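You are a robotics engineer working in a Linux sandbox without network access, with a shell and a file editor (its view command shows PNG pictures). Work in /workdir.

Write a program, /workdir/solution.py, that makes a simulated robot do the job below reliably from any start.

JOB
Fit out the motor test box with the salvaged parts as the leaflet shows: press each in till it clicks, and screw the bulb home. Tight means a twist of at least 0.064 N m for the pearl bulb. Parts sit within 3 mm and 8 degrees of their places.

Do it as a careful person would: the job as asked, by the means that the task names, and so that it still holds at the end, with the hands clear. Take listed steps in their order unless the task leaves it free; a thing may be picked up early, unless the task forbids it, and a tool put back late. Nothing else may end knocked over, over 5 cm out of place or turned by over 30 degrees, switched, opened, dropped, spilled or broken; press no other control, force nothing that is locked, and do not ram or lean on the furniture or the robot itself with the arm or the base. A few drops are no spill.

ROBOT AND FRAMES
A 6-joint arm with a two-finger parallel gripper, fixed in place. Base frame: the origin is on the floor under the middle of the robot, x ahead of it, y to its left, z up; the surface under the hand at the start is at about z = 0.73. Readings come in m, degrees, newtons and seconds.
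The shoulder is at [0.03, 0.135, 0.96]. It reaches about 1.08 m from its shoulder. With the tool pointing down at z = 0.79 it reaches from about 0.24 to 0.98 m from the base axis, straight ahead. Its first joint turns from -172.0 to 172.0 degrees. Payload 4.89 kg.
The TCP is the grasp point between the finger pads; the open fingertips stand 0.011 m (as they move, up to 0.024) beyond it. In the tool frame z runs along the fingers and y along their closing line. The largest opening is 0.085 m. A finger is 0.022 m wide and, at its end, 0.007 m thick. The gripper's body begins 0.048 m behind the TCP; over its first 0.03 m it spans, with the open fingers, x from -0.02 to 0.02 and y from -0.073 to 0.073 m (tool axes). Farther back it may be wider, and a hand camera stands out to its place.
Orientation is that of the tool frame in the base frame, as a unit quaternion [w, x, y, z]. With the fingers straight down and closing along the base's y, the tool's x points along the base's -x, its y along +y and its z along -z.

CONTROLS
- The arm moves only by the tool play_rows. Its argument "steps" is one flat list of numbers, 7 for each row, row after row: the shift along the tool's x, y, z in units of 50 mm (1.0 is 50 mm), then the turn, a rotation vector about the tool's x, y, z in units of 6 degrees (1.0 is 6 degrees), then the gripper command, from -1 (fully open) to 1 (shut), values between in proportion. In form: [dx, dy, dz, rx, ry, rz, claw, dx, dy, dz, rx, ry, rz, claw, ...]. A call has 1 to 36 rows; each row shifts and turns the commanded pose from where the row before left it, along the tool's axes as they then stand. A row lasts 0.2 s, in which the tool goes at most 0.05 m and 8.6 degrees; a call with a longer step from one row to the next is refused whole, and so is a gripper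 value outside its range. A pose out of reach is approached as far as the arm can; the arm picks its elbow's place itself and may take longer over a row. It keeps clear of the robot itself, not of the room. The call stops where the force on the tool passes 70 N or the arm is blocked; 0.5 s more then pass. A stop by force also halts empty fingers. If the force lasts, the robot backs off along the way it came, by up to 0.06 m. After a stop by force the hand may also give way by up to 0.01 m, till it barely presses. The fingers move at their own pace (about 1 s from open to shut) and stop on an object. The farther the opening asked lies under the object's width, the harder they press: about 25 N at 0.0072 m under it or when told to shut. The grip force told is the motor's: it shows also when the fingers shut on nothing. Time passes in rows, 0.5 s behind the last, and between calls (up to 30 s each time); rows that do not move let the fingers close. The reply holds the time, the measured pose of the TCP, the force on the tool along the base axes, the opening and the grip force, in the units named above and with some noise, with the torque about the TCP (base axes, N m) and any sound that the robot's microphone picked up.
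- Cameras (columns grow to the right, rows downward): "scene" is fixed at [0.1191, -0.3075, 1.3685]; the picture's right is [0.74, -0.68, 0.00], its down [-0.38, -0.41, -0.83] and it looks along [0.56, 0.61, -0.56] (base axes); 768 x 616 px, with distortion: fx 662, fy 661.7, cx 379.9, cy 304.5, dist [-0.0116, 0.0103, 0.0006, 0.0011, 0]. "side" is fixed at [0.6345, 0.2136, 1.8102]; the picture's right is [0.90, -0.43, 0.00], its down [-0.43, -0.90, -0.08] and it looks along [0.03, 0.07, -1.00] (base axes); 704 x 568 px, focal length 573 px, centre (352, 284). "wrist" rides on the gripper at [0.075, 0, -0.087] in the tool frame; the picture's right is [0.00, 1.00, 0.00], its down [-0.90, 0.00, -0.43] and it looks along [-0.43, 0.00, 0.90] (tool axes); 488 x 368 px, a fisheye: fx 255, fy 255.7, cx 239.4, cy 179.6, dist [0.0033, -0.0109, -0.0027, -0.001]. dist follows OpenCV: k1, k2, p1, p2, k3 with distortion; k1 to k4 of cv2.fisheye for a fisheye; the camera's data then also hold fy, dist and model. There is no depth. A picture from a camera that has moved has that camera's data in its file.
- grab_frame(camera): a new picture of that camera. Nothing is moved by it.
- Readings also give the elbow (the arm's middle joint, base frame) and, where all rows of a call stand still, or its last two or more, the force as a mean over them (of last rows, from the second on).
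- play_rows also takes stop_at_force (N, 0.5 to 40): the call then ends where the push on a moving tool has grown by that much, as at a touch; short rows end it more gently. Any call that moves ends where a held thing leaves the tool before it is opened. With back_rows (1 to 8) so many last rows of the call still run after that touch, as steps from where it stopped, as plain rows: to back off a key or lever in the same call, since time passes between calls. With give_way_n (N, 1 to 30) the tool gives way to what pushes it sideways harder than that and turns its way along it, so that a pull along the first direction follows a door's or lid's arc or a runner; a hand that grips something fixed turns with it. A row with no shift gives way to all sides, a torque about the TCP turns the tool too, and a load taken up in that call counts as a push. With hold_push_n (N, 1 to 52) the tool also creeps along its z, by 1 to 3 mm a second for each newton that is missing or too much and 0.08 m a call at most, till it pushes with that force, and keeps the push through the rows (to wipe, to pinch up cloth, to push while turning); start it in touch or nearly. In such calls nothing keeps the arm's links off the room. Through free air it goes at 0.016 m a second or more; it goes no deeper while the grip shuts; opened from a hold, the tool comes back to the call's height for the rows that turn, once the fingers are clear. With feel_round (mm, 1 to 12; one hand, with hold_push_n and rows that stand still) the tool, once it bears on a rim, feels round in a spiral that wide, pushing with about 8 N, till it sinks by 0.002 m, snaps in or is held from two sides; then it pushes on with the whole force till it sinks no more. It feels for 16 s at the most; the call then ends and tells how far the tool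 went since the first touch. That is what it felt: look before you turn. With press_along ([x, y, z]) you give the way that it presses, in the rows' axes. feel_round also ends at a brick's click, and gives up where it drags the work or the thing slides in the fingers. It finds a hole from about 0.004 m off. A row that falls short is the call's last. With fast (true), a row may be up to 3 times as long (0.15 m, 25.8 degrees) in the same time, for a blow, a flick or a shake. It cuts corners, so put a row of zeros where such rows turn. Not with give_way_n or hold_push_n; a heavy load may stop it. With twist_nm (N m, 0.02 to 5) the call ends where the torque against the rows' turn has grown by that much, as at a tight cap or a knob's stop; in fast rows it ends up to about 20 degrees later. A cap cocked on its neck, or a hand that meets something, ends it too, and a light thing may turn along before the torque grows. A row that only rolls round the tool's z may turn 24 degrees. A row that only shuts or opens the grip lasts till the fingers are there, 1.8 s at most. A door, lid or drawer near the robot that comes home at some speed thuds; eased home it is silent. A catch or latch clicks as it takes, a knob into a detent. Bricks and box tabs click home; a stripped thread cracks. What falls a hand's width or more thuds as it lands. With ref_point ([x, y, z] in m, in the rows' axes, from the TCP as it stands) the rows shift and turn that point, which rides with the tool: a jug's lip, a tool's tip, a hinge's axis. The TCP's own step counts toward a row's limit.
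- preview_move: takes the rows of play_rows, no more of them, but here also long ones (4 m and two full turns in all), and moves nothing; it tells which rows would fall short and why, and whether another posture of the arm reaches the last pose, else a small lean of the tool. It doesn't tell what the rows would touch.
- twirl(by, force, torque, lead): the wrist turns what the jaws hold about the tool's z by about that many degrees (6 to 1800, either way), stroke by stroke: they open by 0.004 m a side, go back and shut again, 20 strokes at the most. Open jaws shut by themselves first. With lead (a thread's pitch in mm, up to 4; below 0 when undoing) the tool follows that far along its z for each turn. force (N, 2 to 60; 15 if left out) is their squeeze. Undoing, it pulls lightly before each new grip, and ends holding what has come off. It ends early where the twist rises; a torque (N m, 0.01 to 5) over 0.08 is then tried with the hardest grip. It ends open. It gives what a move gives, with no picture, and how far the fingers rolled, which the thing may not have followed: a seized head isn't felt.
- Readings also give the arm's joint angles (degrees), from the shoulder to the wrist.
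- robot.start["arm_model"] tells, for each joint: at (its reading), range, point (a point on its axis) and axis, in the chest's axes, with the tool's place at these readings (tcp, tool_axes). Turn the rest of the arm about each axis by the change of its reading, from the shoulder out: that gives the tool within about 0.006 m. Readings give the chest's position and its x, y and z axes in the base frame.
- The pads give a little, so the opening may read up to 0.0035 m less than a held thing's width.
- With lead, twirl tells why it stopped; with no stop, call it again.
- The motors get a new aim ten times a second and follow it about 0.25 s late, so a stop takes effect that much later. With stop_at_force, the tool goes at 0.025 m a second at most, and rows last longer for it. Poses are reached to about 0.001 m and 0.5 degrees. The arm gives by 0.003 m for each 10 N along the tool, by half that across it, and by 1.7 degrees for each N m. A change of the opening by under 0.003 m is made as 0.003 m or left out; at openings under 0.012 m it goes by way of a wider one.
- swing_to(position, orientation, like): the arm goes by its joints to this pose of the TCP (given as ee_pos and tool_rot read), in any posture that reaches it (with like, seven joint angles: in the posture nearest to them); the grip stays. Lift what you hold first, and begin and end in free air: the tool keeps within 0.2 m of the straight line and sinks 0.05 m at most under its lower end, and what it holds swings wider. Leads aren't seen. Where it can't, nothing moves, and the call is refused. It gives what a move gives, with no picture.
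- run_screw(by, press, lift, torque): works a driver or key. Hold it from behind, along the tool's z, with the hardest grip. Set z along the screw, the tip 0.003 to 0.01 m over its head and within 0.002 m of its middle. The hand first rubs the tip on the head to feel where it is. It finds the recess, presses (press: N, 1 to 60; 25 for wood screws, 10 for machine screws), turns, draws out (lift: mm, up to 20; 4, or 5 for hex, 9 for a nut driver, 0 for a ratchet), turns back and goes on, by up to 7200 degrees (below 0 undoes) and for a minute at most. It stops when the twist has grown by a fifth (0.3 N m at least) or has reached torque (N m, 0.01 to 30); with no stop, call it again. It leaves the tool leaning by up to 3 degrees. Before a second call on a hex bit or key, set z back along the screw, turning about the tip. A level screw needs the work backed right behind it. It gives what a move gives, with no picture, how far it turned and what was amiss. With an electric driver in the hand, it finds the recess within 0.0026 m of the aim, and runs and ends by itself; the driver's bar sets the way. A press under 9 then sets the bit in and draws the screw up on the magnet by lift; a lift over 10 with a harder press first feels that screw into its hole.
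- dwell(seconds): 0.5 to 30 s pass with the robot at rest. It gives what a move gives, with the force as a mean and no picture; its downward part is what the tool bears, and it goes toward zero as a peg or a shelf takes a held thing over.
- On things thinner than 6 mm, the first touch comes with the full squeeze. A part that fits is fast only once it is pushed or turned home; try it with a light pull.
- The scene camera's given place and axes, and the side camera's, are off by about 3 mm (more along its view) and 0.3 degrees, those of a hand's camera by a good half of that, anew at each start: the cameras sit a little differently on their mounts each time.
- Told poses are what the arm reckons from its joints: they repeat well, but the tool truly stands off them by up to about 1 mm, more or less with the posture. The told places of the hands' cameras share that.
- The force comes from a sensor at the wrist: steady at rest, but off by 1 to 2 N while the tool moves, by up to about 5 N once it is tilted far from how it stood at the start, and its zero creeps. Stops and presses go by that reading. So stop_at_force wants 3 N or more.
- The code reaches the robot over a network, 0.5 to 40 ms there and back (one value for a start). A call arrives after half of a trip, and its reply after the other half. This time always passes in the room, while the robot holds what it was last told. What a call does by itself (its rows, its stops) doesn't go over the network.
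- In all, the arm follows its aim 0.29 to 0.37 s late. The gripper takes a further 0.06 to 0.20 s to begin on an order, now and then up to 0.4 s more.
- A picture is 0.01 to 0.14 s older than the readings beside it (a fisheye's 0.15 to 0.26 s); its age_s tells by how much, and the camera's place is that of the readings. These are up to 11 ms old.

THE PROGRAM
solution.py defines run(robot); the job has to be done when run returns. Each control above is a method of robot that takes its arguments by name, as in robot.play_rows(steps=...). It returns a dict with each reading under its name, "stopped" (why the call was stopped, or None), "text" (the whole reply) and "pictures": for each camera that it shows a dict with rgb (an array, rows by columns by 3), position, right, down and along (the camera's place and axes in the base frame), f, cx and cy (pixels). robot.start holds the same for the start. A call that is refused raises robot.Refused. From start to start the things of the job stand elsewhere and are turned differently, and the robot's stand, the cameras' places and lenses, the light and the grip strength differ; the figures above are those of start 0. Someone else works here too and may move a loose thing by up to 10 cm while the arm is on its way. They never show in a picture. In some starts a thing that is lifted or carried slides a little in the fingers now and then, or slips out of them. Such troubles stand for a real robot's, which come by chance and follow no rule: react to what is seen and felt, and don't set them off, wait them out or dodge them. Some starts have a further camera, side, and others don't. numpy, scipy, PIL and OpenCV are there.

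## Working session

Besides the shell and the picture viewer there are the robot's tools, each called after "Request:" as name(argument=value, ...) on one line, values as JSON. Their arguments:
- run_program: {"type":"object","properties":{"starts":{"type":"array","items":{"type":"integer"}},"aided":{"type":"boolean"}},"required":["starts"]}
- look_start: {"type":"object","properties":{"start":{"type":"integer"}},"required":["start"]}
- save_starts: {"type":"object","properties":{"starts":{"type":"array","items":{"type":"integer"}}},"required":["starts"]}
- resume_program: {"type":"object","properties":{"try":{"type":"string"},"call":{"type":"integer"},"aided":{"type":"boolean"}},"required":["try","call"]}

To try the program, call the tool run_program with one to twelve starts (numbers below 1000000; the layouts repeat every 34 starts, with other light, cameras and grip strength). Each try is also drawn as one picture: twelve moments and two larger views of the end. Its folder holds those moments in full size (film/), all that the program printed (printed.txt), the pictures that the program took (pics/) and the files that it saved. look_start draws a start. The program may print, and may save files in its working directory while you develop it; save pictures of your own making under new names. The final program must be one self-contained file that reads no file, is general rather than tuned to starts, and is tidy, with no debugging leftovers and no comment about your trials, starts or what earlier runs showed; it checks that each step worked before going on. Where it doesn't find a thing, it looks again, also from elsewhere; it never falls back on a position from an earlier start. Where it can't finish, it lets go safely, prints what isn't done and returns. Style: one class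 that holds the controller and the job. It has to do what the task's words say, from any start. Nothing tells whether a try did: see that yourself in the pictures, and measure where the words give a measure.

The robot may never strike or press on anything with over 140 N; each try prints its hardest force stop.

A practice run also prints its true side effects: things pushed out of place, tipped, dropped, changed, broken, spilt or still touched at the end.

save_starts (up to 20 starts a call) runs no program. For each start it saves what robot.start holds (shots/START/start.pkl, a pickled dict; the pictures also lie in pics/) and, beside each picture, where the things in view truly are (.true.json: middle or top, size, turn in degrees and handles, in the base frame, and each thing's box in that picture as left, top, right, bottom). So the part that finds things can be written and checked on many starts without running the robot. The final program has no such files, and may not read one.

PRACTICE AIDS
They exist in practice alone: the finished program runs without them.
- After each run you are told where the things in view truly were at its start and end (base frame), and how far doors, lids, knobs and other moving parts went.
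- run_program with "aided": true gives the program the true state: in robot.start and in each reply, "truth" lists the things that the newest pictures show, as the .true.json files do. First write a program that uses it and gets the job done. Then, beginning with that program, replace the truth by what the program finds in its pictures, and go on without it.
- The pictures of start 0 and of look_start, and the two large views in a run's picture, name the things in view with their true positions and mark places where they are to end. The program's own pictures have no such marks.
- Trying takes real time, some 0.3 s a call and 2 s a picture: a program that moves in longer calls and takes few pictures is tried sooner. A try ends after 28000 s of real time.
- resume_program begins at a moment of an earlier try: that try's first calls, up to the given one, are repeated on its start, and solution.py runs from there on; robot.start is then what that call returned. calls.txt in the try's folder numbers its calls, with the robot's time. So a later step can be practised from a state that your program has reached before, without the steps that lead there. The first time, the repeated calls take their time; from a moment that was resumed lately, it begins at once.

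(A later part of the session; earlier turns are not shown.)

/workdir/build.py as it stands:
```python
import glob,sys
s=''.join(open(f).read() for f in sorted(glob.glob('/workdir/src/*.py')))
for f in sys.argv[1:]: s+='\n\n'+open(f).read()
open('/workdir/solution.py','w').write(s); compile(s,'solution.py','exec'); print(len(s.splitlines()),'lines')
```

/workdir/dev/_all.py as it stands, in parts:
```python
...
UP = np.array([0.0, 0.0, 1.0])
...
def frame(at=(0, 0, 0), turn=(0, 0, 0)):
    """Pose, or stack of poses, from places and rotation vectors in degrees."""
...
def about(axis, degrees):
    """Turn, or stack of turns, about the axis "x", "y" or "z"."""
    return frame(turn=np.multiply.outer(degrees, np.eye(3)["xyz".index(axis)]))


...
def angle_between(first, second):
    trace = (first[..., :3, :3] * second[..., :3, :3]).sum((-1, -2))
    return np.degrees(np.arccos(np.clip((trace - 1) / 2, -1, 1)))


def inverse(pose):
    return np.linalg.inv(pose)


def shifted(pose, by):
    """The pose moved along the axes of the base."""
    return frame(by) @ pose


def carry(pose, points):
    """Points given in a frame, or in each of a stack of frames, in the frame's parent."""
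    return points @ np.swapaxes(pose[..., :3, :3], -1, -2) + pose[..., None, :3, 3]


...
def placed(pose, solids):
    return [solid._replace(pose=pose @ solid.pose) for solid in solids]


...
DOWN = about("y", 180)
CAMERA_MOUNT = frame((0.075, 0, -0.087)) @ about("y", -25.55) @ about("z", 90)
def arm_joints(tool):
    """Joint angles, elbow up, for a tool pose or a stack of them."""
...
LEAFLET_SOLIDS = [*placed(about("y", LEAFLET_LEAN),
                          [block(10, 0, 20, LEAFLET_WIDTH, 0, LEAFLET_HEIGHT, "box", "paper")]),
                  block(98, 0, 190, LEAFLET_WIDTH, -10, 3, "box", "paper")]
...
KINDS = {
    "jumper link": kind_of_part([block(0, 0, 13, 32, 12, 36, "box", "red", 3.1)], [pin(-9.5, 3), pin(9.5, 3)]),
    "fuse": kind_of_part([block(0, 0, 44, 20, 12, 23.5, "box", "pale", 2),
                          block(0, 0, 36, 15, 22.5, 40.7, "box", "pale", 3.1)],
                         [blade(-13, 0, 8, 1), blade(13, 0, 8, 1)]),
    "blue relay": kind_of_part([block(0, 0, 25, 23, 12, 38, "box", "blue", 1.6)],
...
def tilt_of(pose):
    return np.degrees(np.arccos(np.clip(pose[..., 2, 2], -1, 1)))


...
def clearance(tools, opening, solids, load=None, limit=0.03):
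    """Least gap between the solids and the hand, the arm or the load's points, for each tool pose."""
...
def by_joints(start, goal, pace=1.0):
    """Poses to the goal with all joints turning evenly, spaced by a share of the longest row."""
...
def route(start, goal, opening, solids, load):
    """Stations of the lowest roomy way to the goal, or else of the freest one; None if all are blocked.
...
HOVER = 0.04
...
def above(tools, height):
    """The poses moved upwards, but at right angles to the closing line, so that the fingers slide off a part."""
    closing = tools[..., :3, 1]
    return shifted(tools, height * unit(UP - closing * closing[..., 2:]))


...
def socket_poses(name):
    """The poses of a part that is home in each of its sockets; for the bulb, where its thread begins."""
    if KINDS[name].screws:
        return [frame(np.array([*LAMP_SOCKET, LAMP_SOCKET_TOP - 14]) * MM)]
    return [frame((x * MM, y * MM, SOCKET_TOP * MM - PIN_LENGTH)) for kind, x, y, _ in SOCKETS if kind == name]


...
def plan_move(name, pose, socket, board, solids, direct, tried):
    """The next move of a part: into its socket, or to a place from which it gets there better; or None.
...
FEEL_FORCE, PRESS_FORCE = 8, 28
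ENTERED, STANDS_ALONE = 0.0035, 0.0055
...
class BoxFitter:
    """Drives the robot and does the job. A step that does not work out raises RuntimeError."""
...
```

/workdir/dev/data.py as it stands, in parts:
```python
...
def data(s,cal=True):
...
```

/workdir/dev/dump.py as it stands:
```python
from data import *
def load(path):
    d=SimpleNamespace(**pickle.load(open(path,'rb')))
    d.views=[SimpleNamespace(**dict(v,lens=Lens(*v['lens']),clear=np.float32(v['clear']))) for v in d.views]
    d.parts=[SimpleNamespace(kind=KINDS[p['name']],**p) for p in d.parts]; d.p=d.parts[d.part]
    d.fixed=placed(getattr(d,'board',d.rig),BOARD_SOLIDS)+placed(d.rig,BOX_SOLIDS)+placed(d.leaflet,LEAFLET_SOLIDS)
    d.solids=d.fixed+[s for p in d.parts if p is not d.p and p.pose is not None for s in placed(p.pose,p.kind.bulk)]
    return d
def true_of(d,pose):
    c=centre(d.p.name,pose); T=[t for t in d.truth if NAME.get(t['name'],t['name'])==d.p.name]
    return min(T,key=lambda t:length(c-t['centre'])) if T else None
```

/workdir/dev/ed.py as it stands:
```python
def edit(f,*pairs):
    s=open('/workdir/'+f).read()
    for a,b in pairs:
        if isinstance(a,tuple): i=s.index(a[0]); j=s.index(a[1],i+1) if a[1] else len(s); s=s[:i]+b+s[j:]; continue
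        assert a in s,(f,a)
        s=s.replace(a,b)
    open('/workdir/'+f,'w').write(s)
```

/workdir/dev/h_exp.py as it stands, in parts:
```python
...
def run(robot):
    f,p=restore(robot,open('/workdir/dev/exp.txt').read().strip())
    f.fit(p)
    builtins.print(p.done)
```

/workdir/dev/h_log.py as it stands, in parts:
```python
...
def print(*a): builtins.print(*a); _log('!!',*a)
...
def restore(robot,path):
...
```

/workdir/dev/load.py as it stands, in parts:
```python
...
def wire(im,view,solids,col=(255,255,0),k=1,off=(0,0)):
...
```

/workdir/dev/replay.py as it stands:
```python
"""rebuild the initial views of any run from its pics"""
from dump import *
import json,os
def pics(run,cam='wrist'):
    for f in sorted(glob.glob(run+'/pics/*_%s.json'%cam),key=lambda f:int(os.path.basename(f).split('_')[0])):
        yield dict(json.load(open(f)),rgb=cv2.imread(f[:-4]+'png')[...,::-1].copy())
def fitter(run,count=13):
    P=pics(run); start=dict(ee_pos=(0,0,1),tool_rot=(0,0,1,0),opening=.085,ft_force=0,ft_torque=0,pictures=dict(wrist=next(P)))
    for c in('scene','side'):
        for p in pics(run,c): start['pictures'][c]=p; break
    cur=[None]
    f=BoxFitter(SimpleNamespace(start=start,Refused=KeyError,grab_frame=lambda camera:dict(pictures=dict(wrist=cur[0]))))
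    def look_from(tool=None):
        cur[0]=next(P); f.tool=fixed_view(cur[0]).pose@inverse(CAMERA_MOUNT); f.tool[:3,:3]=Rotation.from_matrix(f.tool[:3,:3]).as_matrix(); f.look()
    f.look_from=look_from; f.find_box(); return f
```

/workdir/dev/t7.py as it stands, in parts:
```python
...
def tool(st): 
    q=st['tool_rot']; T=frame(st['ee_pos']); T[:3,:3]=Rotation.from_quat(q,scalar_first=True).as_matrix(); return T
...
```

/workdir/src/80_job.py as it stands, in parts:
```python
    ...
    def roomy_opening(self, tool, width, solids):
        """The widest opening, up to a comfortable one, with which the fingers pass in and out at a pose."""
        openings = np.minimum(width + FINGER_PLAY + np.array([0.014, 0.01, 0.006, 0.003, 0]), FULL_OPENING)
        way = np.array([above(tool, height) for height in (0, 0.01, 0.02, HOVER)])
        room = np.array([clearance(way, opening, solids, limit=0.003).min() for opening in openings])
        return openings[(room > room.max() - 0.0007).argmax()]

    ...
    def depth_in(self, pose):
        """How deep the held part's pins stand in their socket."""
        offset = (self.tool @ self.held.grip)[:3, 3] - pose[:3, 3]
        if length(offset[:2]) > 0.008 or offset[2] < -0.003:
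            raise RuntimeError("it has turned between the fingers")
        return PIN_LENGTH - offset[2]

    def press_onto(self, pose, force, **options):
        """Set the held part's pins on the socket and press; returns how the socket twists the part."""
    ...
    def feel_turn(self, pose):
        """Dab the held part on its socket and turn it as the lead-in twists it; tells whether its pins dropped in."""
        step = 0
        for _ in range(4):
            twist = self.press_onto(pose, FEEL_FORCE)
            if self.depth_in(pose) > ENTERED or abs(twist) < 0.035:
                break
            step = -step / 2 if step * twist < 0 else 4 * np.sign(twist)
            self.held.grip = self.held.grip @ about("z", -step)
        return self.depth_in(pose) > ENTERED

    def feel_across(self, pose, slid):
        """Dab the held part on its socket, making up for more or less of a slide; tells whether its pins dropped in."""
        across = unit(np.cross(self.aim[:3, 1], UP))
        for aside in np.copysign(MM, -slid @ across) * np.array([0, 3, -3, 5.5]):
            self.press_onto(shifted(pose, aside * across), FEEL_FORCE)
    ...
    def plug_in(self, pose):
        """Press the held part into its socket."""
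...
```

```bash
cd /workdir && python3 build.py; for s in 148 144; do sed -n '/== yellow/,/== grey/p' runs/047_start$s/log.txt | cut -c1-210; echo; done; sed -n '1,/== fuse/p' runs/047_start145/log.txt | cut -c1-200;  sed -n '/== grey/,$p' runs/047_start144/log.txt | cut -c1-210
```

```text
1932 lines
[303 623 p72] == yellow capacitor
[313 644 p76]      low view -57
[313 644 p76]   measure 4 views q0.60 lead 6 at [  53.3 -224.9   10.9] ERR [-0.3 -0.8  0. ] tilt 0/0 yaw -5
[313 644 p76]   pick -> socket worth 1.11 width 26 lean 0,0
[317 660 p77]   lies_there True q0.43 shift 0.1 ERR [-0.3 -0.8  0. ] tilt 0/0 yaw -5
[322 674 p78]   in hand q0.58 shift 0.9 ERR [ 0.2 -0.5  0.3] tilt 0/0 yaw -4 
[325 679 p78]       play_rows {'hold_push_n': 8}  ('mean force', [0.68, 0.47, 6.23]) ('opening', 0.0259)
[326 682 p78]       play_rows {'hold_push_n': 28}  ('mean force', [-3.42, -0.48, 25.11]) ('opening', 0.0259)
[327 682 p79]   in hand q0.58 shift 0.8 ERR [-0.2 -1.1 -0.4] tilt 0/0 yaw -4 
[330 687 p79]       play_rows {'hold_push_n': 8}  ('mean force', [-1.47, -0.91, 6.92]) ('opening', 0.0259)
[333 692 p79]       play_rows {'hold_push_n': 8}  ('mean force', [-2.52, 0.31, 6.47]) ('opening', 0.0259)
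[336 698 p79]       play_rows {'hold_push_n': 8}  ('mean force', [0.0, 0.33, 6.17]) ('opening', 0.0259)
[339 703 p79]       play_rows {'hold_push_n': 8}  ('mean force', [0.77, 0.53, 5.86]) ('opening', 0.0259)
[340 706 p79]       play_rows {'hold_push_n': 28}  ('heard', 'snap') ('mean force', [-2.67, -0.12, 21.75]) ('opening', 0.0259)
[343 709 p80]   lies_there True q0.47 shift 0.5 ERR [ 1.1  0.3 -1.1] tilt 0/0 yaw -2
[343 709 p80] == grey capacitor

[239 484 p64] == yellow capacitor
[249 505 p68]      low view -62
[249 505 p68]   measure 4 views q0.57 lead 7 at [ 131.3 -172.6   11.7] ERR [-0.1 -0.5 -0. ] tilt 0/0 yaw 11
[249 505 p68]   pick -> socket worth 1.11 width 26 lean 0,0
[253 516 p69]   lies_there True q0.44 shift 0.1 ERR [-0.1 -0.5 -0. ] tilt 0/0 yaw 11
[258 528 p70]   in hand q0.53 shift 2.2 ERR [ 0.5 -0.1  0.2] tilt 0/1 yaw 12 
[261 533 p70]       play_rows {'hold_push_n': 8}  ('mean force', [-1.18, -1.57, 7.19]) ('opening', 0.0257)
[264 544 p70]       play_rows {'hold_push_n': 28, 'feel_round': 3} stopped in row 10: it sank and bears again, or is held from two sides; ('first touch', [0.0006, 0.0021, -0.0005]) ('mean force', [0.6, -0.75, 8
[265 544 p71]   in hand q0.51 shift 2.2 ERR [ 0.5 -0.2 -0.1] tilt 3/3 yaw 11 
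[268 550 p71]       play_rows {'hold_push_n': 8}  ('mean force', [-1.38, -1.01, 6.89]) ('opening', 0.0257)
[271 559 p71]       play_rows {'hold_push_n': 28, 'feel_round': 3} stopped in row 10: it sank and bears again, or is held from two sides; ('first touch', [0.0025, 0.0017, -0.002]) ('mean force', [1.88, 0.18, 9.
[272 559 p72]   in hand q0.49 shift 0.1 ERR [-1.1 -0.2  1.5] tilt 1/1 yaw 11 
[275 564 p72]       play_rows {'hold_push_n': 8}  ('mean force', [-1.41, -0.83, 6.93]) ('opening', 0.0257)
[278 569 p72]       play_rows {'hold_push_n': 8}  ('mean force', [-1.25, -1.53, 6.94]) ('opening', 0.0257)
[281 575 p72]       play_rows {'hold_push_n': 8}  ('mean force', [-1.41, -0.55, 6.53]) ('opening', 0.0257)
[284 580 p72]       play_rows {'hold_push_n': 8}  ('mean force', [-0.84, -1.73, 6.84]) ('opening', 0.0257)
[287 598 p72]       play_rows {'hold_push_n': 28, 'feel_round': 5} stopped in row 10: it sank and bears again, or is held from two sides; ('first touch', [0.0031, 0.0023, -0.0023]) ('mean force', [1.11, -0.25, 
[288 598 p73]   in hand q0.50 shift 0.1 ERR [-1.2  0.3  2. ] tilt 3/3 yaw 11 
[288 598 p73] !! yellow capacitor: it did not go into its socket
[289 600 p73]   put_aside
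[293 610 p73] == yellow capacitor
[303 627 p77]   box True [0.8 0.3 0. ] -0.01
[311 645 p81]      low view -69
[313 650 p82]      low view -68
[313 650 p82]   measure 5 views q0.51 lead 22 at [-226.9  118.9   -0.3] ERR [ 0.4 -0.2 -0. ] tilt 0/0 yaw -4
[313 650 p82]   pick -> socket worth 1.11 width 26 lean 0,0
[317 663 p83]   lies_there True q0.56 shift 0.3 ERR [ 0.4 -0.2 -0. ] tilt 0/0 yaw -4
[322 676 p84]   in hand q0.52 shift 2.2 ERR [-0.1  0.1 -0.2] tilt 0/1 yaw -4 
[325 682 p84]       play_rows {'hold_push_n': 8}  ('mean force', [0.36, -0.13, 6.47]) ('opening', 0.0257)
[328 687 p84]       play_rows {'hold_push_n': 8}  ('mean force', [0.59, -0.1, 4.69]) ('opening', 0.0257)
[329 690 p84]       play_rows {'hold_push_n': 28}  ('heard', 'snap') ('mean force', [-2.33, -0.51, 22.63]) ('opening', 0.0257)
[332 694 p85]   lies_there True q0.47 shift 0.5 ERR [ 0.5 -0.3 -0.3] tilt 0/0 yaw -0
[332 694 p85] == grey capacitor

[8 14 p4]   box True [-2.   0.3  0.3] 0.52
[8 14 p4]   sweep
[27 35 p13]   box True [ 0.  -0.3 -0. ] -0.49
[27 35 p13]   missing after survey []
[27 35 p13] == jumper link
[33 75 p16]   measure 3 views q0.58 lead 68 at [-189.3 -183.4    7.7] ERR [ 0.2 -0.3 -1.7] tilt 91/90 yaw -0
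[33 75 p16]   pick -> table worth -0.96 width 32 lean 1,0
[39 92 p17]   lies_there True q0.54 shift 0.3 ERR [ 0.2 -0.3 -1.7] tilt 91/90 yaw -0
[43 101 p17]       play_rows {} stopped in row 6: the held thing left the tool; the commanded pose is  ('opening', 0.0)
[44 102 p17] !! jumper link: it slipped out of the fingers
[45 105 p17] == jumper link
[55 123 p21]   sweep
[73 143 p30]   missing after survey []
[79 156 p33]   measure 3 views q0.59 lead 64 at [-195.9 -157.6    7.7] ERR [-0.4  0.4 -1.7] tilt 91/90 yaw -1
[79 156 p33]   pick -> table worth -0.96 width 32 lean 1,0
[83 165 p34]   lies_there True q0.55 shift 0.2 ERR [-0.4  0.4 -1.7] tilt 91/90 yaw -1
[88 180 p34]       play_rows {'stop_at_force': 4} stopped in row 12: the force on the tool changed by as much as was ask ('opening', 0.032)
[90 183 p34] == jumper link
[98 196 p37]   measure 3 views q0.63 lead 96 at [-224.   -24.6    7.7] ERR [ 0.3  0.7 -1.7] tilt 91/90 yaw -0
[98 196 p37]   pick -> socket worth -0.52 width 32 lean 61,30
[101 204 p38]   lies_there True q0.56 shift 0.5 ERR [ 0.3  0.7 -1.7] tilt 91/90 yaw -0
[106 216 p39]   in hand q0.58 shift 1.4 ERR [ 1.2  0.1 -0.4] tilt 0/1 yaw 1 
[109 222 p39]       play_rows {'hold_push_n': 8}  ('mean force', [-0.47, -1.61, 6.97]) ('opening', 0.032)
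[112 227 p39]       play_rows {'hold_push_n': 8}  ('mean force', [1.37, -1.4, 4.07]) ('opening', 0.032)
[113 229 p39]       play_rows {'hold_push_n': 28}  ('heard', 'snap') ('mean force', [1.19, -5.65, 24.97]) ('opening', 0.032)
[116 233 p40]   lies_there True q0.61 shift 0.3 ERR [-0.  -0.  -0.3] tilt 0/0 yaw -0
[116 233 p40] == jumper link
[124 244 p43]   measure 3 views q0.61 lead 55 at [140.7 294.4  17. ] ERR [ 0.5  0.5 -1.1] tilt 90/90 yaw -60
[124 244 p43]   pick -> table worth -0.65 width 13 lean 30,30
[127 252 p44]   lies_there True q0.45 shift 0.2 ERR [ 0.5  0.5 -1.1] tilt 90/90 yaw -60
[128 254 p44]       play_rows {'stop_at_force': 6} stopped in row 3: the force on the tool changed by as much as was aske ('opening', 0.0192)
[128 254 p44] !! jumper link: the fingers met something
[129 257 p44] == jumper link
[137 270 p47]   measure 3 views q0.62 lead 74 at [140.6 294.4  16.9] ERR [ 0.5  0.5 -1. ] tilt 90/90 yaw 3
[137 270 p47]   pick -> table worth -0.79 width 13 lean 30,30
[140 279 p48]   lies_there True q0.48 shift 0.3 ERR [ 0.5  0.5 -1. ] tilt 90/90 yaw 3
[141 281 p48]       play_rows {'stop_at_force': 6} stopped in row 2: the force on the tool changed by as much as was aske ('opening', 0.02)
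[141 281 p48] !! jumper link: the fingers met something
[142 283 p48] == jumper link
[150 297 p51]   measure 3 views q0.61 lead 73 at [140.  294.6  17.3] ERR [ 0.   0.2 -1.4] tilt 91/90 yaw -38
[150 297 p51]   pick -> table worth -1.18 width 13 lean 31,30
[153 306 p52]   lies_there True q0.49 shift 0.1 ERR [ 0.   0.2 -1.4] tilt 91/90 yaw -38
[154 308 p52]       play_rows {'stop_at_force': 6} stopped in row 4: the force on the tool changed by as much as was aske ('opening', 0.0192)
[154 308 p52] !! jumper link: the fingers met something
[155 310 p52] == jumper link
[163 324 p55]   measure 3 views q0.61 lead 70 at [139.8 294.9  17.1] ERR [ 0.2 -0.1 -1.2] tilt 90/90 yaw -60
[163 324 p55]   nudge
[168 344 p55] == jumper link
[176 354 p58]   measure 3 views q0.61 lead 57 at [151.8 295.9  17. ] ERR [ 0.1  1.  -1.2] tilt 90/90 yaw -88
[176 354 p58]   pick -> table worth -0.39 width 36 lean 29,30
[179 363 p59]   lies_there True q0.46 shift 0.5 ERR [ 0.1  1.  -1.2] tilt 90/90 yaw -88
[184 377 p59]       play_rows {'stop_at_force': 4} stopped in row 12: the force on the tool changed by as much as was ask ('opening', 0.0364)
[186 380 p59] == jumper link
[194 393 p62]   measure 3 views q0.58 lead 65 at [-213.1   21.7   17.3] ERR [-0.2  0.1 -1.3] tilt 91/90 yaw 13
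[194 393 p62]   pick -> socket worth 0.30 width 13 lean 38,52
[197 397 p63]   lies_there True q0.62 shift 0.5 ERR [-0.2  0.1 -1.3] tilt 91/90 yaw 13
[202 409 p64]   in hand q0.44 shift 1.7 ERR [ 0.3 -0.9 -0.5] tilt 0/1 yaw -1 
[205 414 p64]       play_rows {'hold_push_n': 8}  ('mean force', [-0.1, 2.38, 6.42]) ('opening', 0.0132)
[208 419 p64]       play_rows {'hold_push_n': 8}  ('mean force', [-2.12, -1.22, 7.33]) ('opening', 0.0128)
[211 424 p64]       play_rows {'hold_push_n': 8}  ('mean force', [0.2, -0.36, 7.13]) ('opening', 0.0128)
[214 429 p64]       play_rows {'hold_push_n': 8}  ('mean force', [-1.16, -1.19, 7.82]) ('opening', 0.0128)
[217 441 p64]       play_rows {'hold_push_n': 28, 'feel_round': 3} stopped in row 10: it sank and bears again, or is held from two sides; ('heard', 'snap') ('first touch', [-0.0007, 0.0, -0.0012]) ('m
[220 444 p65]   lies_there True q0.58 shift 0.1 ERR [-0.1 -0.  -0.3] tilt 0/0 yaw 1
[220 444 p65] == fuse
[332 694 p85] == grey capacitor
[340 709 p88]   measure 3 views q0.59 lead 43 at [ 66.7 325.1  17.4] ERR [-0.1 -0.3 -1. ] tilt 90/90 yaw 0
[340 709 p88]   pick -> table worth -0.01 width 34 lean 19,0
[344 718 p89]   lies_there True q0.52 shift 0.2 ERR [-0.1 -0.3 -1. ] tilt 90/90 yaw 0
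[350 733 p89]       play_rows {'stop_at_force': 4} stopped in row 12: the force on the tool changed by as much as was ask ('opening', 0.0337)
[352 736 p89] == grey capacitor
[360 750 p92]   measure 3 views q0.60 lead 8 at [-200.6  150.8   18. ] ERR [ 0.2 -0.6 -1.1] tilt 90/90 yaw -0
[360 750 p92]   pick -> socket worth 0.36 width 34 lean 46,45
[364 762 p93]   lies_there True q0.56 shift 0.2 ERR [ 0.2 -0.6 -1.1] tilt 90/90 yaw -0
[369 775 p94]   in hand q0.48 shift 1.8 ERR [ 1.6 -0.3 -0.4] tilt 0/1 yaw 5 
[372 781 p94]       play_rows {'hold_push_n': 8}  ('mean force', [0.11, 0.7, 7.12]) ('opening', 0.0333)
[375 794 p94]       play_rows {'hold_push_n': 28, 'feel_round': 3} stopped in row 10: it sank and bears again, or is held from two sides; ('heard', 'snap') ('first touch', [-0.0023, 0.0033, -0.012]) ('mean forc
[378 797 p95]   lies_there True q0.21 shift 0.7 ERR [-1.5  0.7  0.7] tilt 0/3 yaw -0
[378 797 p95] == bulb
[385 810 p98]   measure 3 views q0.60 lead inf at [ 79.3 214.9  12.6] ERR [ 0.1 -0.2 -0.7] tilt 0/0 yaw -0
[385 810 p98]   pick -> socket worth 0.22 width 45 lean 0,0
[388 820 p99]   lies_there True q0.60 shift 0.4 ERR [ 0.1 -0.2 -0.7] tilt 0/0 yaw -0
[393 828 p100]   in hand q0.50 shift 0.5 ERR [ 0.8  0.5 -1.3] tilt 0/0 yaw -0 
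[395 832 p100]       play_rows {'stop_at_force': 4} stopped in row 8: the force on the tool changed by as much as was aske ('opening', 0.0449)
[397 835 p100] == bulb
[404 845 p103]   measure 3 views q0.47 lead 27 at [ 61.9 105.1  62.3] ERR [-0.4  0.5 -1.4] tilt 0/0 yaw 0
[404 845 p103]   screw_home
[409 930 p103]       twirl {'by': 1440, 'force': 15, 'torque': 0.075, 'lead': 3.6} the twist at the wrist rose to the torque asked for ('mean force', [0.47, 0.0, -0.73]) ('opening', 0.0647) ('gers rolled', 710.
[444 968 p106]   measure 3 views q0.46 lead 13 at [ 61.6 105.7  55.1] ERR [-0.1 -0.1 -1.2] tilt 0/0 yaw 0
[445 978 p106] !! All parts are home and the bulb is tight.
[445 978 p106] !! sim 978 real 1310 cpu 101 mem 341
```

```bash
cd /workdir && export OMP_NUM_THREADS=1 OPENBLAS_NUM_THREADS=1 && cat > dev/t59.py <<'E'
from dump import *
ims=[]
for n in (127,140,153):
    d=load('runs/047_start145/lies_%d.pkl'%n); p=d.p; v=d.views[-1]
    im=big(v.rgb,1.5); wire(im,v,placed(p.pose,p.kind.bulk),k=1.5); wire(im,v,placed(d.leaflet,LEAFLET_SOLIDS),(0,255,0),k=1.5); ims.append(im)
    print(np.degrees(arm_joints(v.tool)),v.tool[:3,3],v.tool[:3,2],v.tool[:3,1])
    for h in (0,.01,0.02,.03,0.04):
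        T=above(v.tool,-h); S_=d.solids+placed(p.pose,p.kind.bulk)
        c=[clearance(T[None],.0192,[s],limit=.2)[0] for s in S_]
        print(h,[(int(i),round(c[i]*1000,1)) for i in np.argsort(c)[:5]])
print([(i,s.half*2000,(inverse(d.board)@s.pose)[:3,3]*1000) for i,s in enumerate(S_) if i in(0,1,2,4,14,30,31,len(S_)-3)])
cv2.imwrite('/tmp/a.png',np.hstack(ims))
E
python3 dev/t59.py | sed 's/np.float64//g'
```

```text
[ 27.244   69.5707  43.9986 136.2755  57.3671  83.4029] [0.7644 0.6602 0.8022] [ 0.0422  0.6282 -0.7769] [0.7492 0.4946 0.4406]
0 [(66, (1.3)), (69, (21.3)), (67, (22.4)), (4, (29.0)), (15, (33.6))]
0.01 [(66, (2.0)), (69, (13.6)), (67, (16.7)), (4, (21.4)), (16, (28.5))]
0.02 [(66, (3.1)), (69, (5.3)), (4, (14.9)), (67, (15.4)), (71, (20.2))]
0.03 [(69, (-1.5)), (66, (5.6)), (4, (9.4)), (30, (13.6)), (0, (13.6))]
0.04 [(69, (-3.2)), (4, (4.1)), (0, (4.7)), (30, (6.1)), (66, (7.3))]
[ 27.3337  70.5692  42.0028 134.3634  57.1803  83.3138] [0.7654 0.6631 0.7992] [ 0.0283  0.6247 -0.7803] [0.7535 0.4996 0.4273]
0 [(66, (1.4)), (69, (17.5)), (67, (20.8)), (4, (26.2)), (30, (32.6))]
0.01 [(66, (2.3)), (69, (9.8)), (67, (16.1)), (4, (18.9)), (71, (24.6))]
0.02 [(69, (1.6)), (66, (3.5)), (4, (12.5)), (67, (16.3)), (71, (16.3))]
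0.03 [(69, (-3.1)), (66, (4.7)), (4, (7.4)), (30, (10.5)), (0, (10.5))]
0.04 [(69, (-3.1)), (0, (1.5)), (4, (2.1)), (30, (3.1)), (66, (7.0))]
[ 27.1216  70.1696  42.6467 134.3196  56.6696  82.7879] [0.7645 0.6608 0.8007] [ 0.0221  0.6287 -0.7774] [0.7512 0.5026 0.4278]
0 [(66, (1.4)), (69, (19.4)), (67, (21.8)), (4, (27.5)), (15, (32.9))]
0.01 [(66, (2.2)), (69, (11.9)), (67, (16.4)), (4, (19.9)), (30, (25.8))]
0.02 [(66, (3.5)), (69, (3.5)), (4, (13.4)), (67, (15.5)), (30, (18.5))]
0.03 [(69, (-3.1)), (66, (6.2)), (4, (7.9)), (30, (11.1)), (0, (12.0))]
0.04 [(69, (-3.3)), (4, (2.5)), (0, (3.0)), (30, (3.8)), (66, (8.1))]
[(0, array([1600., 3000.,  100.]), array([  0.,   0., -50.])), (1, array([ 200., 3000., 1600.]), array([480.,   0., 700.])), (2, array([ 800., 1000.,  150.]), array([   0., 1095.,  -25.])), (4, array([290., 650.,  32.]), array([-10.,   0.,  -4.])), (14, array([26., 26., 26.]), array([ 80., 290.,  13.])), (30, array([ 20., 420., 300.]), array([246.989 , -16.7038, 127.4971])), (31, array([190., 420.,  13.]), array([265.7379, -16.8901,  -3.7503])), (69, array([13., 32., 24.]), array([153.3757, 274.7523,  17.0442]))]
```

View /tmp/a.png

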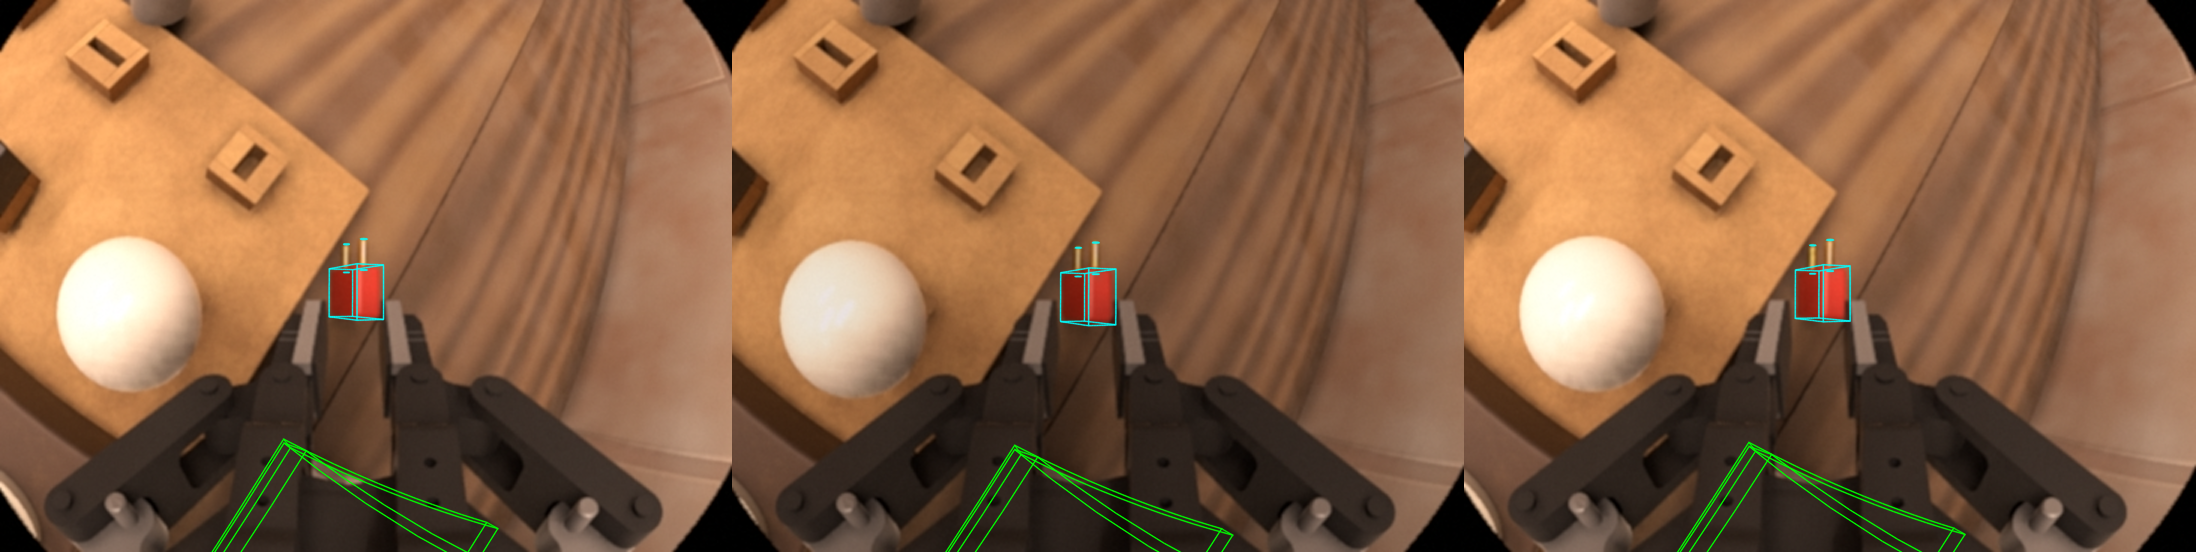

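```bash
cd /workdir && export OMP_NUM_THREADS=1 OPENBLAS_NUM_THREADS=1 && sed -n '/== blue/,/== black/p' runs/047_start145/log.txt | cut -c1-160; cat > dev/t60.py <<'E'
from data import *
from multiprocessing import Pool
R0=pickle.load(open('dev/fit2.pkl','rb'))
def one(s):
    d=data(s); rs=[dict(r) for r in R0 if r['s']==s]; out=[]
    for name in KINDS:
        for r,sock in zip([r for r in rs if r['kind']==name],d.rig@socket_poses(name)):
            for step in range(4):
                sol=d.fixed+[x for o in rs if o is not r for x in placed(o['pose'],KINDS[o['kind']].bulk)]
                m=plan_move(name,r["pose"],sock,d.rig,sol,True,[])
                if m is None: break
                out.append(dict(s=s,name=name,sol=sol,pose=r['pose'],src=m.source.pose,dst=m.target.pose,grasp=m.grasp,width=m.width,role=m.target.role,rig=d.rig))
                r['pose']=m.target.pose
                if m.target.role=='socket': break
            r['pose']=sock
    return out
if __name__=='__main__':
    pickle.dump(sum(Pool(2).map(one,range(34),1),[]),open('dev/moves.pkl','wb'))
E
python3 dev/t60.py; cat > dev/t61.py <<'E'
from data import *
from multiprocessing import Pool
M=[SimpleNamespace(**m) for m in pickle.load(open('dev/moves.pkl','rb'))]
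def least(a,st,o,sol,ld):
    if st is None: return -99
    st=[a]+st
    return round(1000*clearance(np.vstack([by_joints(*l,.3) for l in zip(st,st[1:])]),o,sol,ld).min(),1)
def one(m):
    k=KINDS[m.name]; g=m.src@m.grasp; o=BoxFitter.roomy_opening(None,g,m.width,m.sol)
    top=m.rig@frame((-.05,0,.2))@DOWN; sol=m.sol+placed(m.pose,k.bulk)
    a=least(top,route(top,above(g,HOVER),o,sol,None),o,sol,None)
    ends=np.array([shifted(g,HOVER*UP),above(g,HOVER)]); c=clearance(ends,m.width,m.sol,limit=.005); up=ends[c.argmax()]
    ld=carry(inverse(m.grasp),k.points); t=m.dst@m.grasp
    b=least(up,route(up,shifted(t,HOVER*UP),m.width,m.sol,ld),m.width,m.sol,ld)
    o=BoxFitter.roomy_opening(None,t,m.width,m.sol); sol=m.sol+placed(m.dst,k.bulk)
    e=least(above(t,HOVER),route(above(t,HOVER),top,o,sol,None),o,sol,None)
    if min(a,b,e)<3 or c.argmax() or not np.allclose(m.src,m.pose): print(m.s,m.name,m.role,a,b,e,c*1000,'turned'*(not np.allclose(m.src,m.pose)),flush=True)
if __name__=='__main__':
    print(len(M)); Pool(2).map(one,M)
E
timeout 200 python3 dev/t61.py
```

```text
[316 637 p91] == blue relay
[324 651 p94]   measure 3 views q0.55 lead 27 at [  78.9 -359.9   12.5] ERR [ 0.  -0.2 -0.6] tilt 90/90 yaw 1
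[324 651 p94]   pick -> socket worth 0.13 width 23 lean 45,45
[328 661 p95]   lies_there True q0.40 shift 0.4 ERR [ 0.  -0.2 -0.6] tilt 90/90 yaw 1
[333 674 p96]   in hand q0.44 shift 1.9 ERR [ 0.4 -0.  -0.6] tilt 0/0 yaw 0 
[336 679 p96]       play_rows {'hold_push_n': 8}  ('mean force', [-0.26, -0.53, 4.67]) ('opening', 0.0228)
[337 682 p96]       play_rows {'hold_push_n': 28}  ('heard', 'snap') ('mean force', [-1.21, -2.11, 22.24]) ('opening', 0.0228)
[340 685 p97]   lies_there True q0.60 shift 0.4 ERR [-0.1 -0.  -0.1] tilt 0/0 yaw -0
[340 685 p97] == black relay
445
1 fuse table 11.1 1.2 30.0 [5. 5.] 
9 jumper link table 17.6 19.6 30.0 [5. 5.] turned
27 black relay table 12.2 10.5 30.0 [5. 5.] turned
```

```bash
cd /workdir && export OMP_NUM_THREADS=1 OPENBLAS_NUM_THREADS=1 && cat > dev/seq.py <<'E'
"""seq.py RUNDIR t0 t1: tool poses at each wrist picture, with the calls between"""
from replay import *
run=sys.argv[1]; t0,t1=map(float,sys.argv[2:4])
C=[l.split() for l in open(run+'/calls.txt') if l[0].isdigit()]
F=sorted(glob.glob(run+'/pics/*_wrist.json'),key=lambda f:int(os.path.basename(f).split('_')[0]))[1:]
line=''
for c in C:
    if c[3]!='grab_frame': line+=' %.0f'%float(c[1]); continue
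    f=F.pop(0); d=json.load(open(f)); P=np.eye(4); P[:3,:3]=np.array([d['right'],d['down'],d['along']]).T; P[:3,3]=d['position']; T=P@inverse(CAMERA_MOUNT)
    if t0<=float(c[1])<=t1: print(c[0],os.path.basename(f)[:3],T[:3,3].round(3),'lean %.0f'%(180-tilt_of(T)),np.degrees(arm_joints(T)).round(),'|',line)
    line=''
E
python3 dev/seq.py runs/046_start145 520 760
```

```text
278 318 [0.602 0.542 0.869] lean 62 [  47.   52.   93.  198.  130. -154.] |  505 506 509 510 511 514 515 516 519 520 521 524 525 526 530 531 532
283 324 [0.687 0.098 0.845] lean 0 [  -3.   30.   98.  128.   90. -138.] |  534 536 540 541
285 326 [0.699 0.049 0.855] lean 42 [-17.  30. 123. 188.  65. -32.] |  546
287 328 [0.705 0.079 0.856] lean 42 [  6.  34. 111. 175. 122.  43.] |  550
292 333 [0.704 0.079 0.855] lean 42 [  6.  35. 111. 175. 122.  43.] |  553 555 557 559
294 336 [0.735 0.085 0.854] lean 42 [  8.  48.  68.  91. 125. 128.] |  562
296 338 [0.674 0.039 0.845] lean 0 [ -9.  28. 102. 130.  90. 148.] |  566
300 342 [0.719 0.059 0.798] lean 2 [ -7.  37.  95. 131.  88. -94.] |  568 569 577
312 355 [0.391 0.425 0.829] lean 1 [ 38.  21. 116. 137.  90.  82.] |  579 581 583 589 590 593 594 596 598 599 600
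314 357 [0.376 0.401 0.856] lean 42 [ 33.  23. 145. 209.  82.  -9.] |  605
316 359 [0.407 0.394 0.857] lean 42 [  15.   17.  127.  137.   48. -101.] |  609
319 362 [0.384 0.409 0.799] lean 37 [ 33.  32. 141. 210.  83. -10.] |  612 616
324 368 [0.599 0.299 0.86 ] lean 53 [  24.   37.  126.  213.  109. -165.] |  619 620 623 629
331 375 [0.6   0.299 0.848] lean 53 [  24.   38.  125.  214.  108. -165.] |  630 632 634 637 639 640
336 380 [0.587 0.645 0.836] lean 42 [  32.   72.   23.   67.   57. -134.] |  642 643 649 650
338 382 [0.61  0.659 0.836] lean 42 [ 32.  52.  77. 155.  55. -50.] |  653
340 384 [0.632 0.645 0.835] lean 42 [ 43.  53.  79. 172. 104.  16.] |  657
344 389 [0.61  0.636 0.826] lean 1 [ 40.  57.  51. 108.  90.  40.] |  660 662 665
349 394 [0.616 0.366 0.861] lean 0 [ 22.  32.  92. 124.  90.  22.] |  668 669 672 675
356 401 [0.615 0.366 0.845] lean 0 [ 22.  33.  93. 126.  90.  22.] |  677 678 681 683 685 687
360 405 [0.491 0.562 0.835] lean 42 [ 52.  41. 101. 171. 121.  44.] |  688 690 692
362 407 [0.476 0.54  0.835] lean 42 [ 53.  50.  67.  92. 125. 128.] |  696
364 410 [0.476 0.584 0.835] lean 42 [ 37.  39. 111. 187.  70. -24.] |  702
368 414 [0.467 0.562 0.822] lean 0 [ 43.  38.  88. 126.  90.  45.] |  706 707 712
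373 419 [0.683 0.299 0.859] lean 1 [ 14.  35.  87. 122.  90.  14.] |  714 716 718 722
383 429 [0.682 0.298 0.841] lean 0 [ 15.  36.  88. 124.  90.  19.] |  724 725 727 729 730 732 735 737 738
387 434 [0.786 0.212 0.835] lean 32 [  7.  41.  98. 171.  94.   6.] |  740 741 743
389 436 [0.751 0.248 0.835] lean 32 [ -1.  41.  87. 127.  58. -91.] |  748
391 438 [0.751 0.188 0.84 ] lean 42 [ 17.  50.  70. 105. 130. 112.] |  755
```

```bash
cd /workdir && cat > /tmp/e1.py <<'E'
import sys; sys.path.insert(0,'/workdir/dev')
from ed import edit
edit('src/80_job.py',
('''        """Dab the held part on its socket and turn it as the lead-in twists it; tells whether its pins dropped in."""
        step = 0
        for _ in range(4):
            twist = self.press_onto(pose, FEEL_FORCE)
            if self.depth_in(pose) > ENTERED or abs(twist) < 0.035:
                break
            step = -step / 2 if step * twist < 0 else 4 * np.sign(twist)
            self.held.grip = self.held.grip @ about("z", -step)
''','''        """Dab the held part on its socket and turn it as the lead-in twists it; tells whether its pins dropped in.

        A round part held from above hides its pins, so it is also tried a little to either side.
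        """
        step, sides = 0, [8, -16, 8] if self.held.kind.round and tilt_of(self.aim) > 160 else []
        for _ in range(4 + len(sides)):
            twist = self.press_onto(pose, FEEL_FORCE)
            felt = abs(twist) > 0.035
            if self.depth_in(pose) > ENTERED or not (felt or sides):
                break
            if felt:
                step = -step / 2 if step * twist < 0 else 4 * np.sign(twist)
            self.held.grip = self.held.grip @ about("z", -step if felt else sides.pop())
'''))
E
python3 /tmp/e1.py; cat dev/h_exp.py dev/exp.txt; sed -n '60,100p' dev/h_log.py; ls runs/047_start144/*.pkl | tr '\n' ' '
```

```text
import os
def run(robot):
    f,p=restore(robot,open('/workdir/dev/exp.txt').read().strip())
    f.fit(p)
    builtins.print(p.done)
/workdir/runs/033_start2/adv_533.pkl
    global _R
    cv2.setNumThreads(1); _R=_Spy(robot); t0=time.time()
    try: BoxFitter(_R).run()
    except Exception: print(traceback.format_exc()[-900:])
    print('sim %.0f real %.0f cpu %.0f mem %d'%(_R.t,time.time()-t0,time.process_time(),resource.getrusage(0).ru_maxrss/1024)); builtins.print(' '*1500)
def restore(robot,path):
    global _R
    cv2.setNumThreads(1); _R=_Spy(robot); d=pickle.load(open(path,'rb')); _R.n=d['n']
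    _R.start=robot.dwell(seconds=.5); _R.n+=1; f=BoxFitter(_R)
    f.box=d['rig']
    for k in('leaflet','mount','aim','claw'): setattr(f,k,d[k])
    f.board=d.get('board',d['rig'])
    f.parts=[SimpleNamespace(kind=KINDS[p['name']],**dict({'misses':0},**p)) for p in d['parts']]
    f.held=f.parts[d['held'].index(True)] if any(d['held']) else None
    return f,f.parts[d['part']]
def _low(f,r,*a):
    h=headroom(f.tool[None],f.opening)[0]
    if h<-.002: _log('     low view %.0f'%(h*1000))
_wrap('look_at',_low)
runs/047_start144/adv_026.pkl runs/047_start144/adv_047.pkl runs/047_start144/adv_070.pkl runs/047_start144/adv_105.pkl runs/047_start144/adv_128.pkl runs/047_start144/adv_153.pkl runs/047_start144/adv_182.pkl runs/047_start144/adv_206.pkl runs/047_start144/adv_239.pkl runs/047_start144/adv_293.pkl runs/047_start144/adv_332.pkl runs/047_start144/adv_352.pkl runs/047_start144/adv_378.pkl runs/047_start144/adv_397.pkl runs/047_start144/hand_040.pkl runs/047_start144/hand_063.pkl runs/047_start144/hand_087.pkl runs/047_start144/hand_121.pkl runs/047_start144/hand_146.pkl runs/047_start144/hand_175.pkl runs/047_start144/hand_199.pkl runs/047_start144/hand_223.pkl runs/047_start144/hand_258.pkl runs/047_start144/hand_265.pkl runs/047_start144/hand_272.pkl runs/047_start144/hand_288.pkl runs/047_start144/hand_322.pkl runs/047_start144/hand_369.pkl runs/047_start144/hand_393.pkl runs/047_start144/lies_035.pkl runs/047_start144/lies_047.pkl runs/047_start144/lies_058.pkl runs/047_start144/lies_070.pkl runs/047_start144/lies_082.pkl runs/047_start144/lies_105.pkl runs/047_start144/lies_116.pkl runs/047_start144/lies_128.pkl runs/047_start144/lies_140.pkl runs/047_start144/lies_153.pkl runs/047_start144/lies_170.pkl runs/047_start144/lies_182.pkl runs/047_start144/lies_194.pkl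 runs/047_start144/lies_206.pkl runs/047_start144/lies_218.pkl runs/047_start144/lies_239.pkl runs/047_start144/lies_253.pkl runs/047_start144/lies_317.pkl runs/047_start144/lies_332.pkl runs/047_start144/lies_344.pkl runs/047_start144/lies_364.pkl runs/047_start144/lies_378.pkl runs/047_start144/lies_388.pkl runs/047_start144/meas_160.pkl runs/047_start144/meas_249.pkl runs/047_start144/meas_313.pkl runs/047_start144/surv_026.pkl runs/047_start144/surv_160.pkl 
```

```bash
cd /workdir && cat > dev/h_exp2.py <<'E'
def run(robot):
    f,p=restore(robot,'/workdir/runs/047_start144/hand_258.pkl')
    f.plug_in(f.box@min([p.socket,p.socket@about('z',180)],key=lambda s:angle_between(f.box@s,f.tool@p.grip)))
    builtins.print(p.done)
E
python3 build.py dev/h_log.py dev/h_exp2.py
```

```text
2023 lines
```

Request:
resume_program(try="047_start144", call=258, aided=true)

```text
start 144: the program ran to its end; ended at 553 s after 16 calls; force stops 0; side effects: none; picture: runs/048_start144/film.png
truly, at the start (base frame, m): porcelain fuse middle [0.61, 0.155, 0.764], turned -90.0 degrees; porcelain fuse middle [0.448, 0.567, 0.741], turned -163.0 degrees; porcelain fuse middle [0.725, 0.037, 0.75], turned 77.0 degrees; black relay middle [0.572, 0.593, 0.762], turned 114.0 degrees; blue relay middle [0.673, 0.122, 0.761], turned 35.0 degrees; grey capacitor middle [0.673, 0.726, 0.747], turned 25.0 degrees; yellow capacitor middle [0.751, 0.197, 0.77], turned -129.0 degrees; green pilot light middle [0.42, 0.627, 0.753], turned -132.0 degrees; red jumper link middle [0.595, 0.686, 0.761], turned 95.0 degrees; red jumper link middle [0.521, 0.064, 0.76], turned 113.0 degrees; pearl bulb middle [0.7, 0.585, 0.778], turned -90.0 degrees; motor test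 box middle [0.62, 0.37, 0.773], turned -90.0 degrees; fittings board middle [0.61, 0.37, 0.745], turned -90.0 degrees
truly, at the end (base frame, m): porcelain fuse middle [0.616, 0.436, 0.799], turned -90.0 degrees; porcelain fuse middle [0.616, 0.38, 0.799], turned -90.0 degrees; porcelain fuse middle [0.616, 0.492, 0.799], turned -90.0 degrees; black relay middle [0.616, 0.315, 0.799], turned -90.0 degrees; blue relay middle [0.616, 0.248, 0.798], turned -90.0 degrees; grey capacitor middle [0.673, 0.726, 0.747], turned 25.0 degrees; yellow capacitor middle [0.683, 0.316, 0.807], turned 89.0 degrees; green pilot light middle [0.683, 0.249, 0.802], turned 90.0 degrees; red jumper link middle [0.552, 0.464, 0.797], turned 90.0 degrees; red jumper link middle [0.553, 0.282, 0.797], turned 90.0 degrees; pearl bulb middle [0.7, 0.585, 0.778], turned -90.0 degrees; motor test box middle [0.621, 0.37, 0.773], turned -90.0 degrees; fittings board middle [0.61, 0.37, 0.745], turned -90.0 degrees; leaflet middle [0.88, 0.37, 0.863], turned -90.0 degrees
True
```

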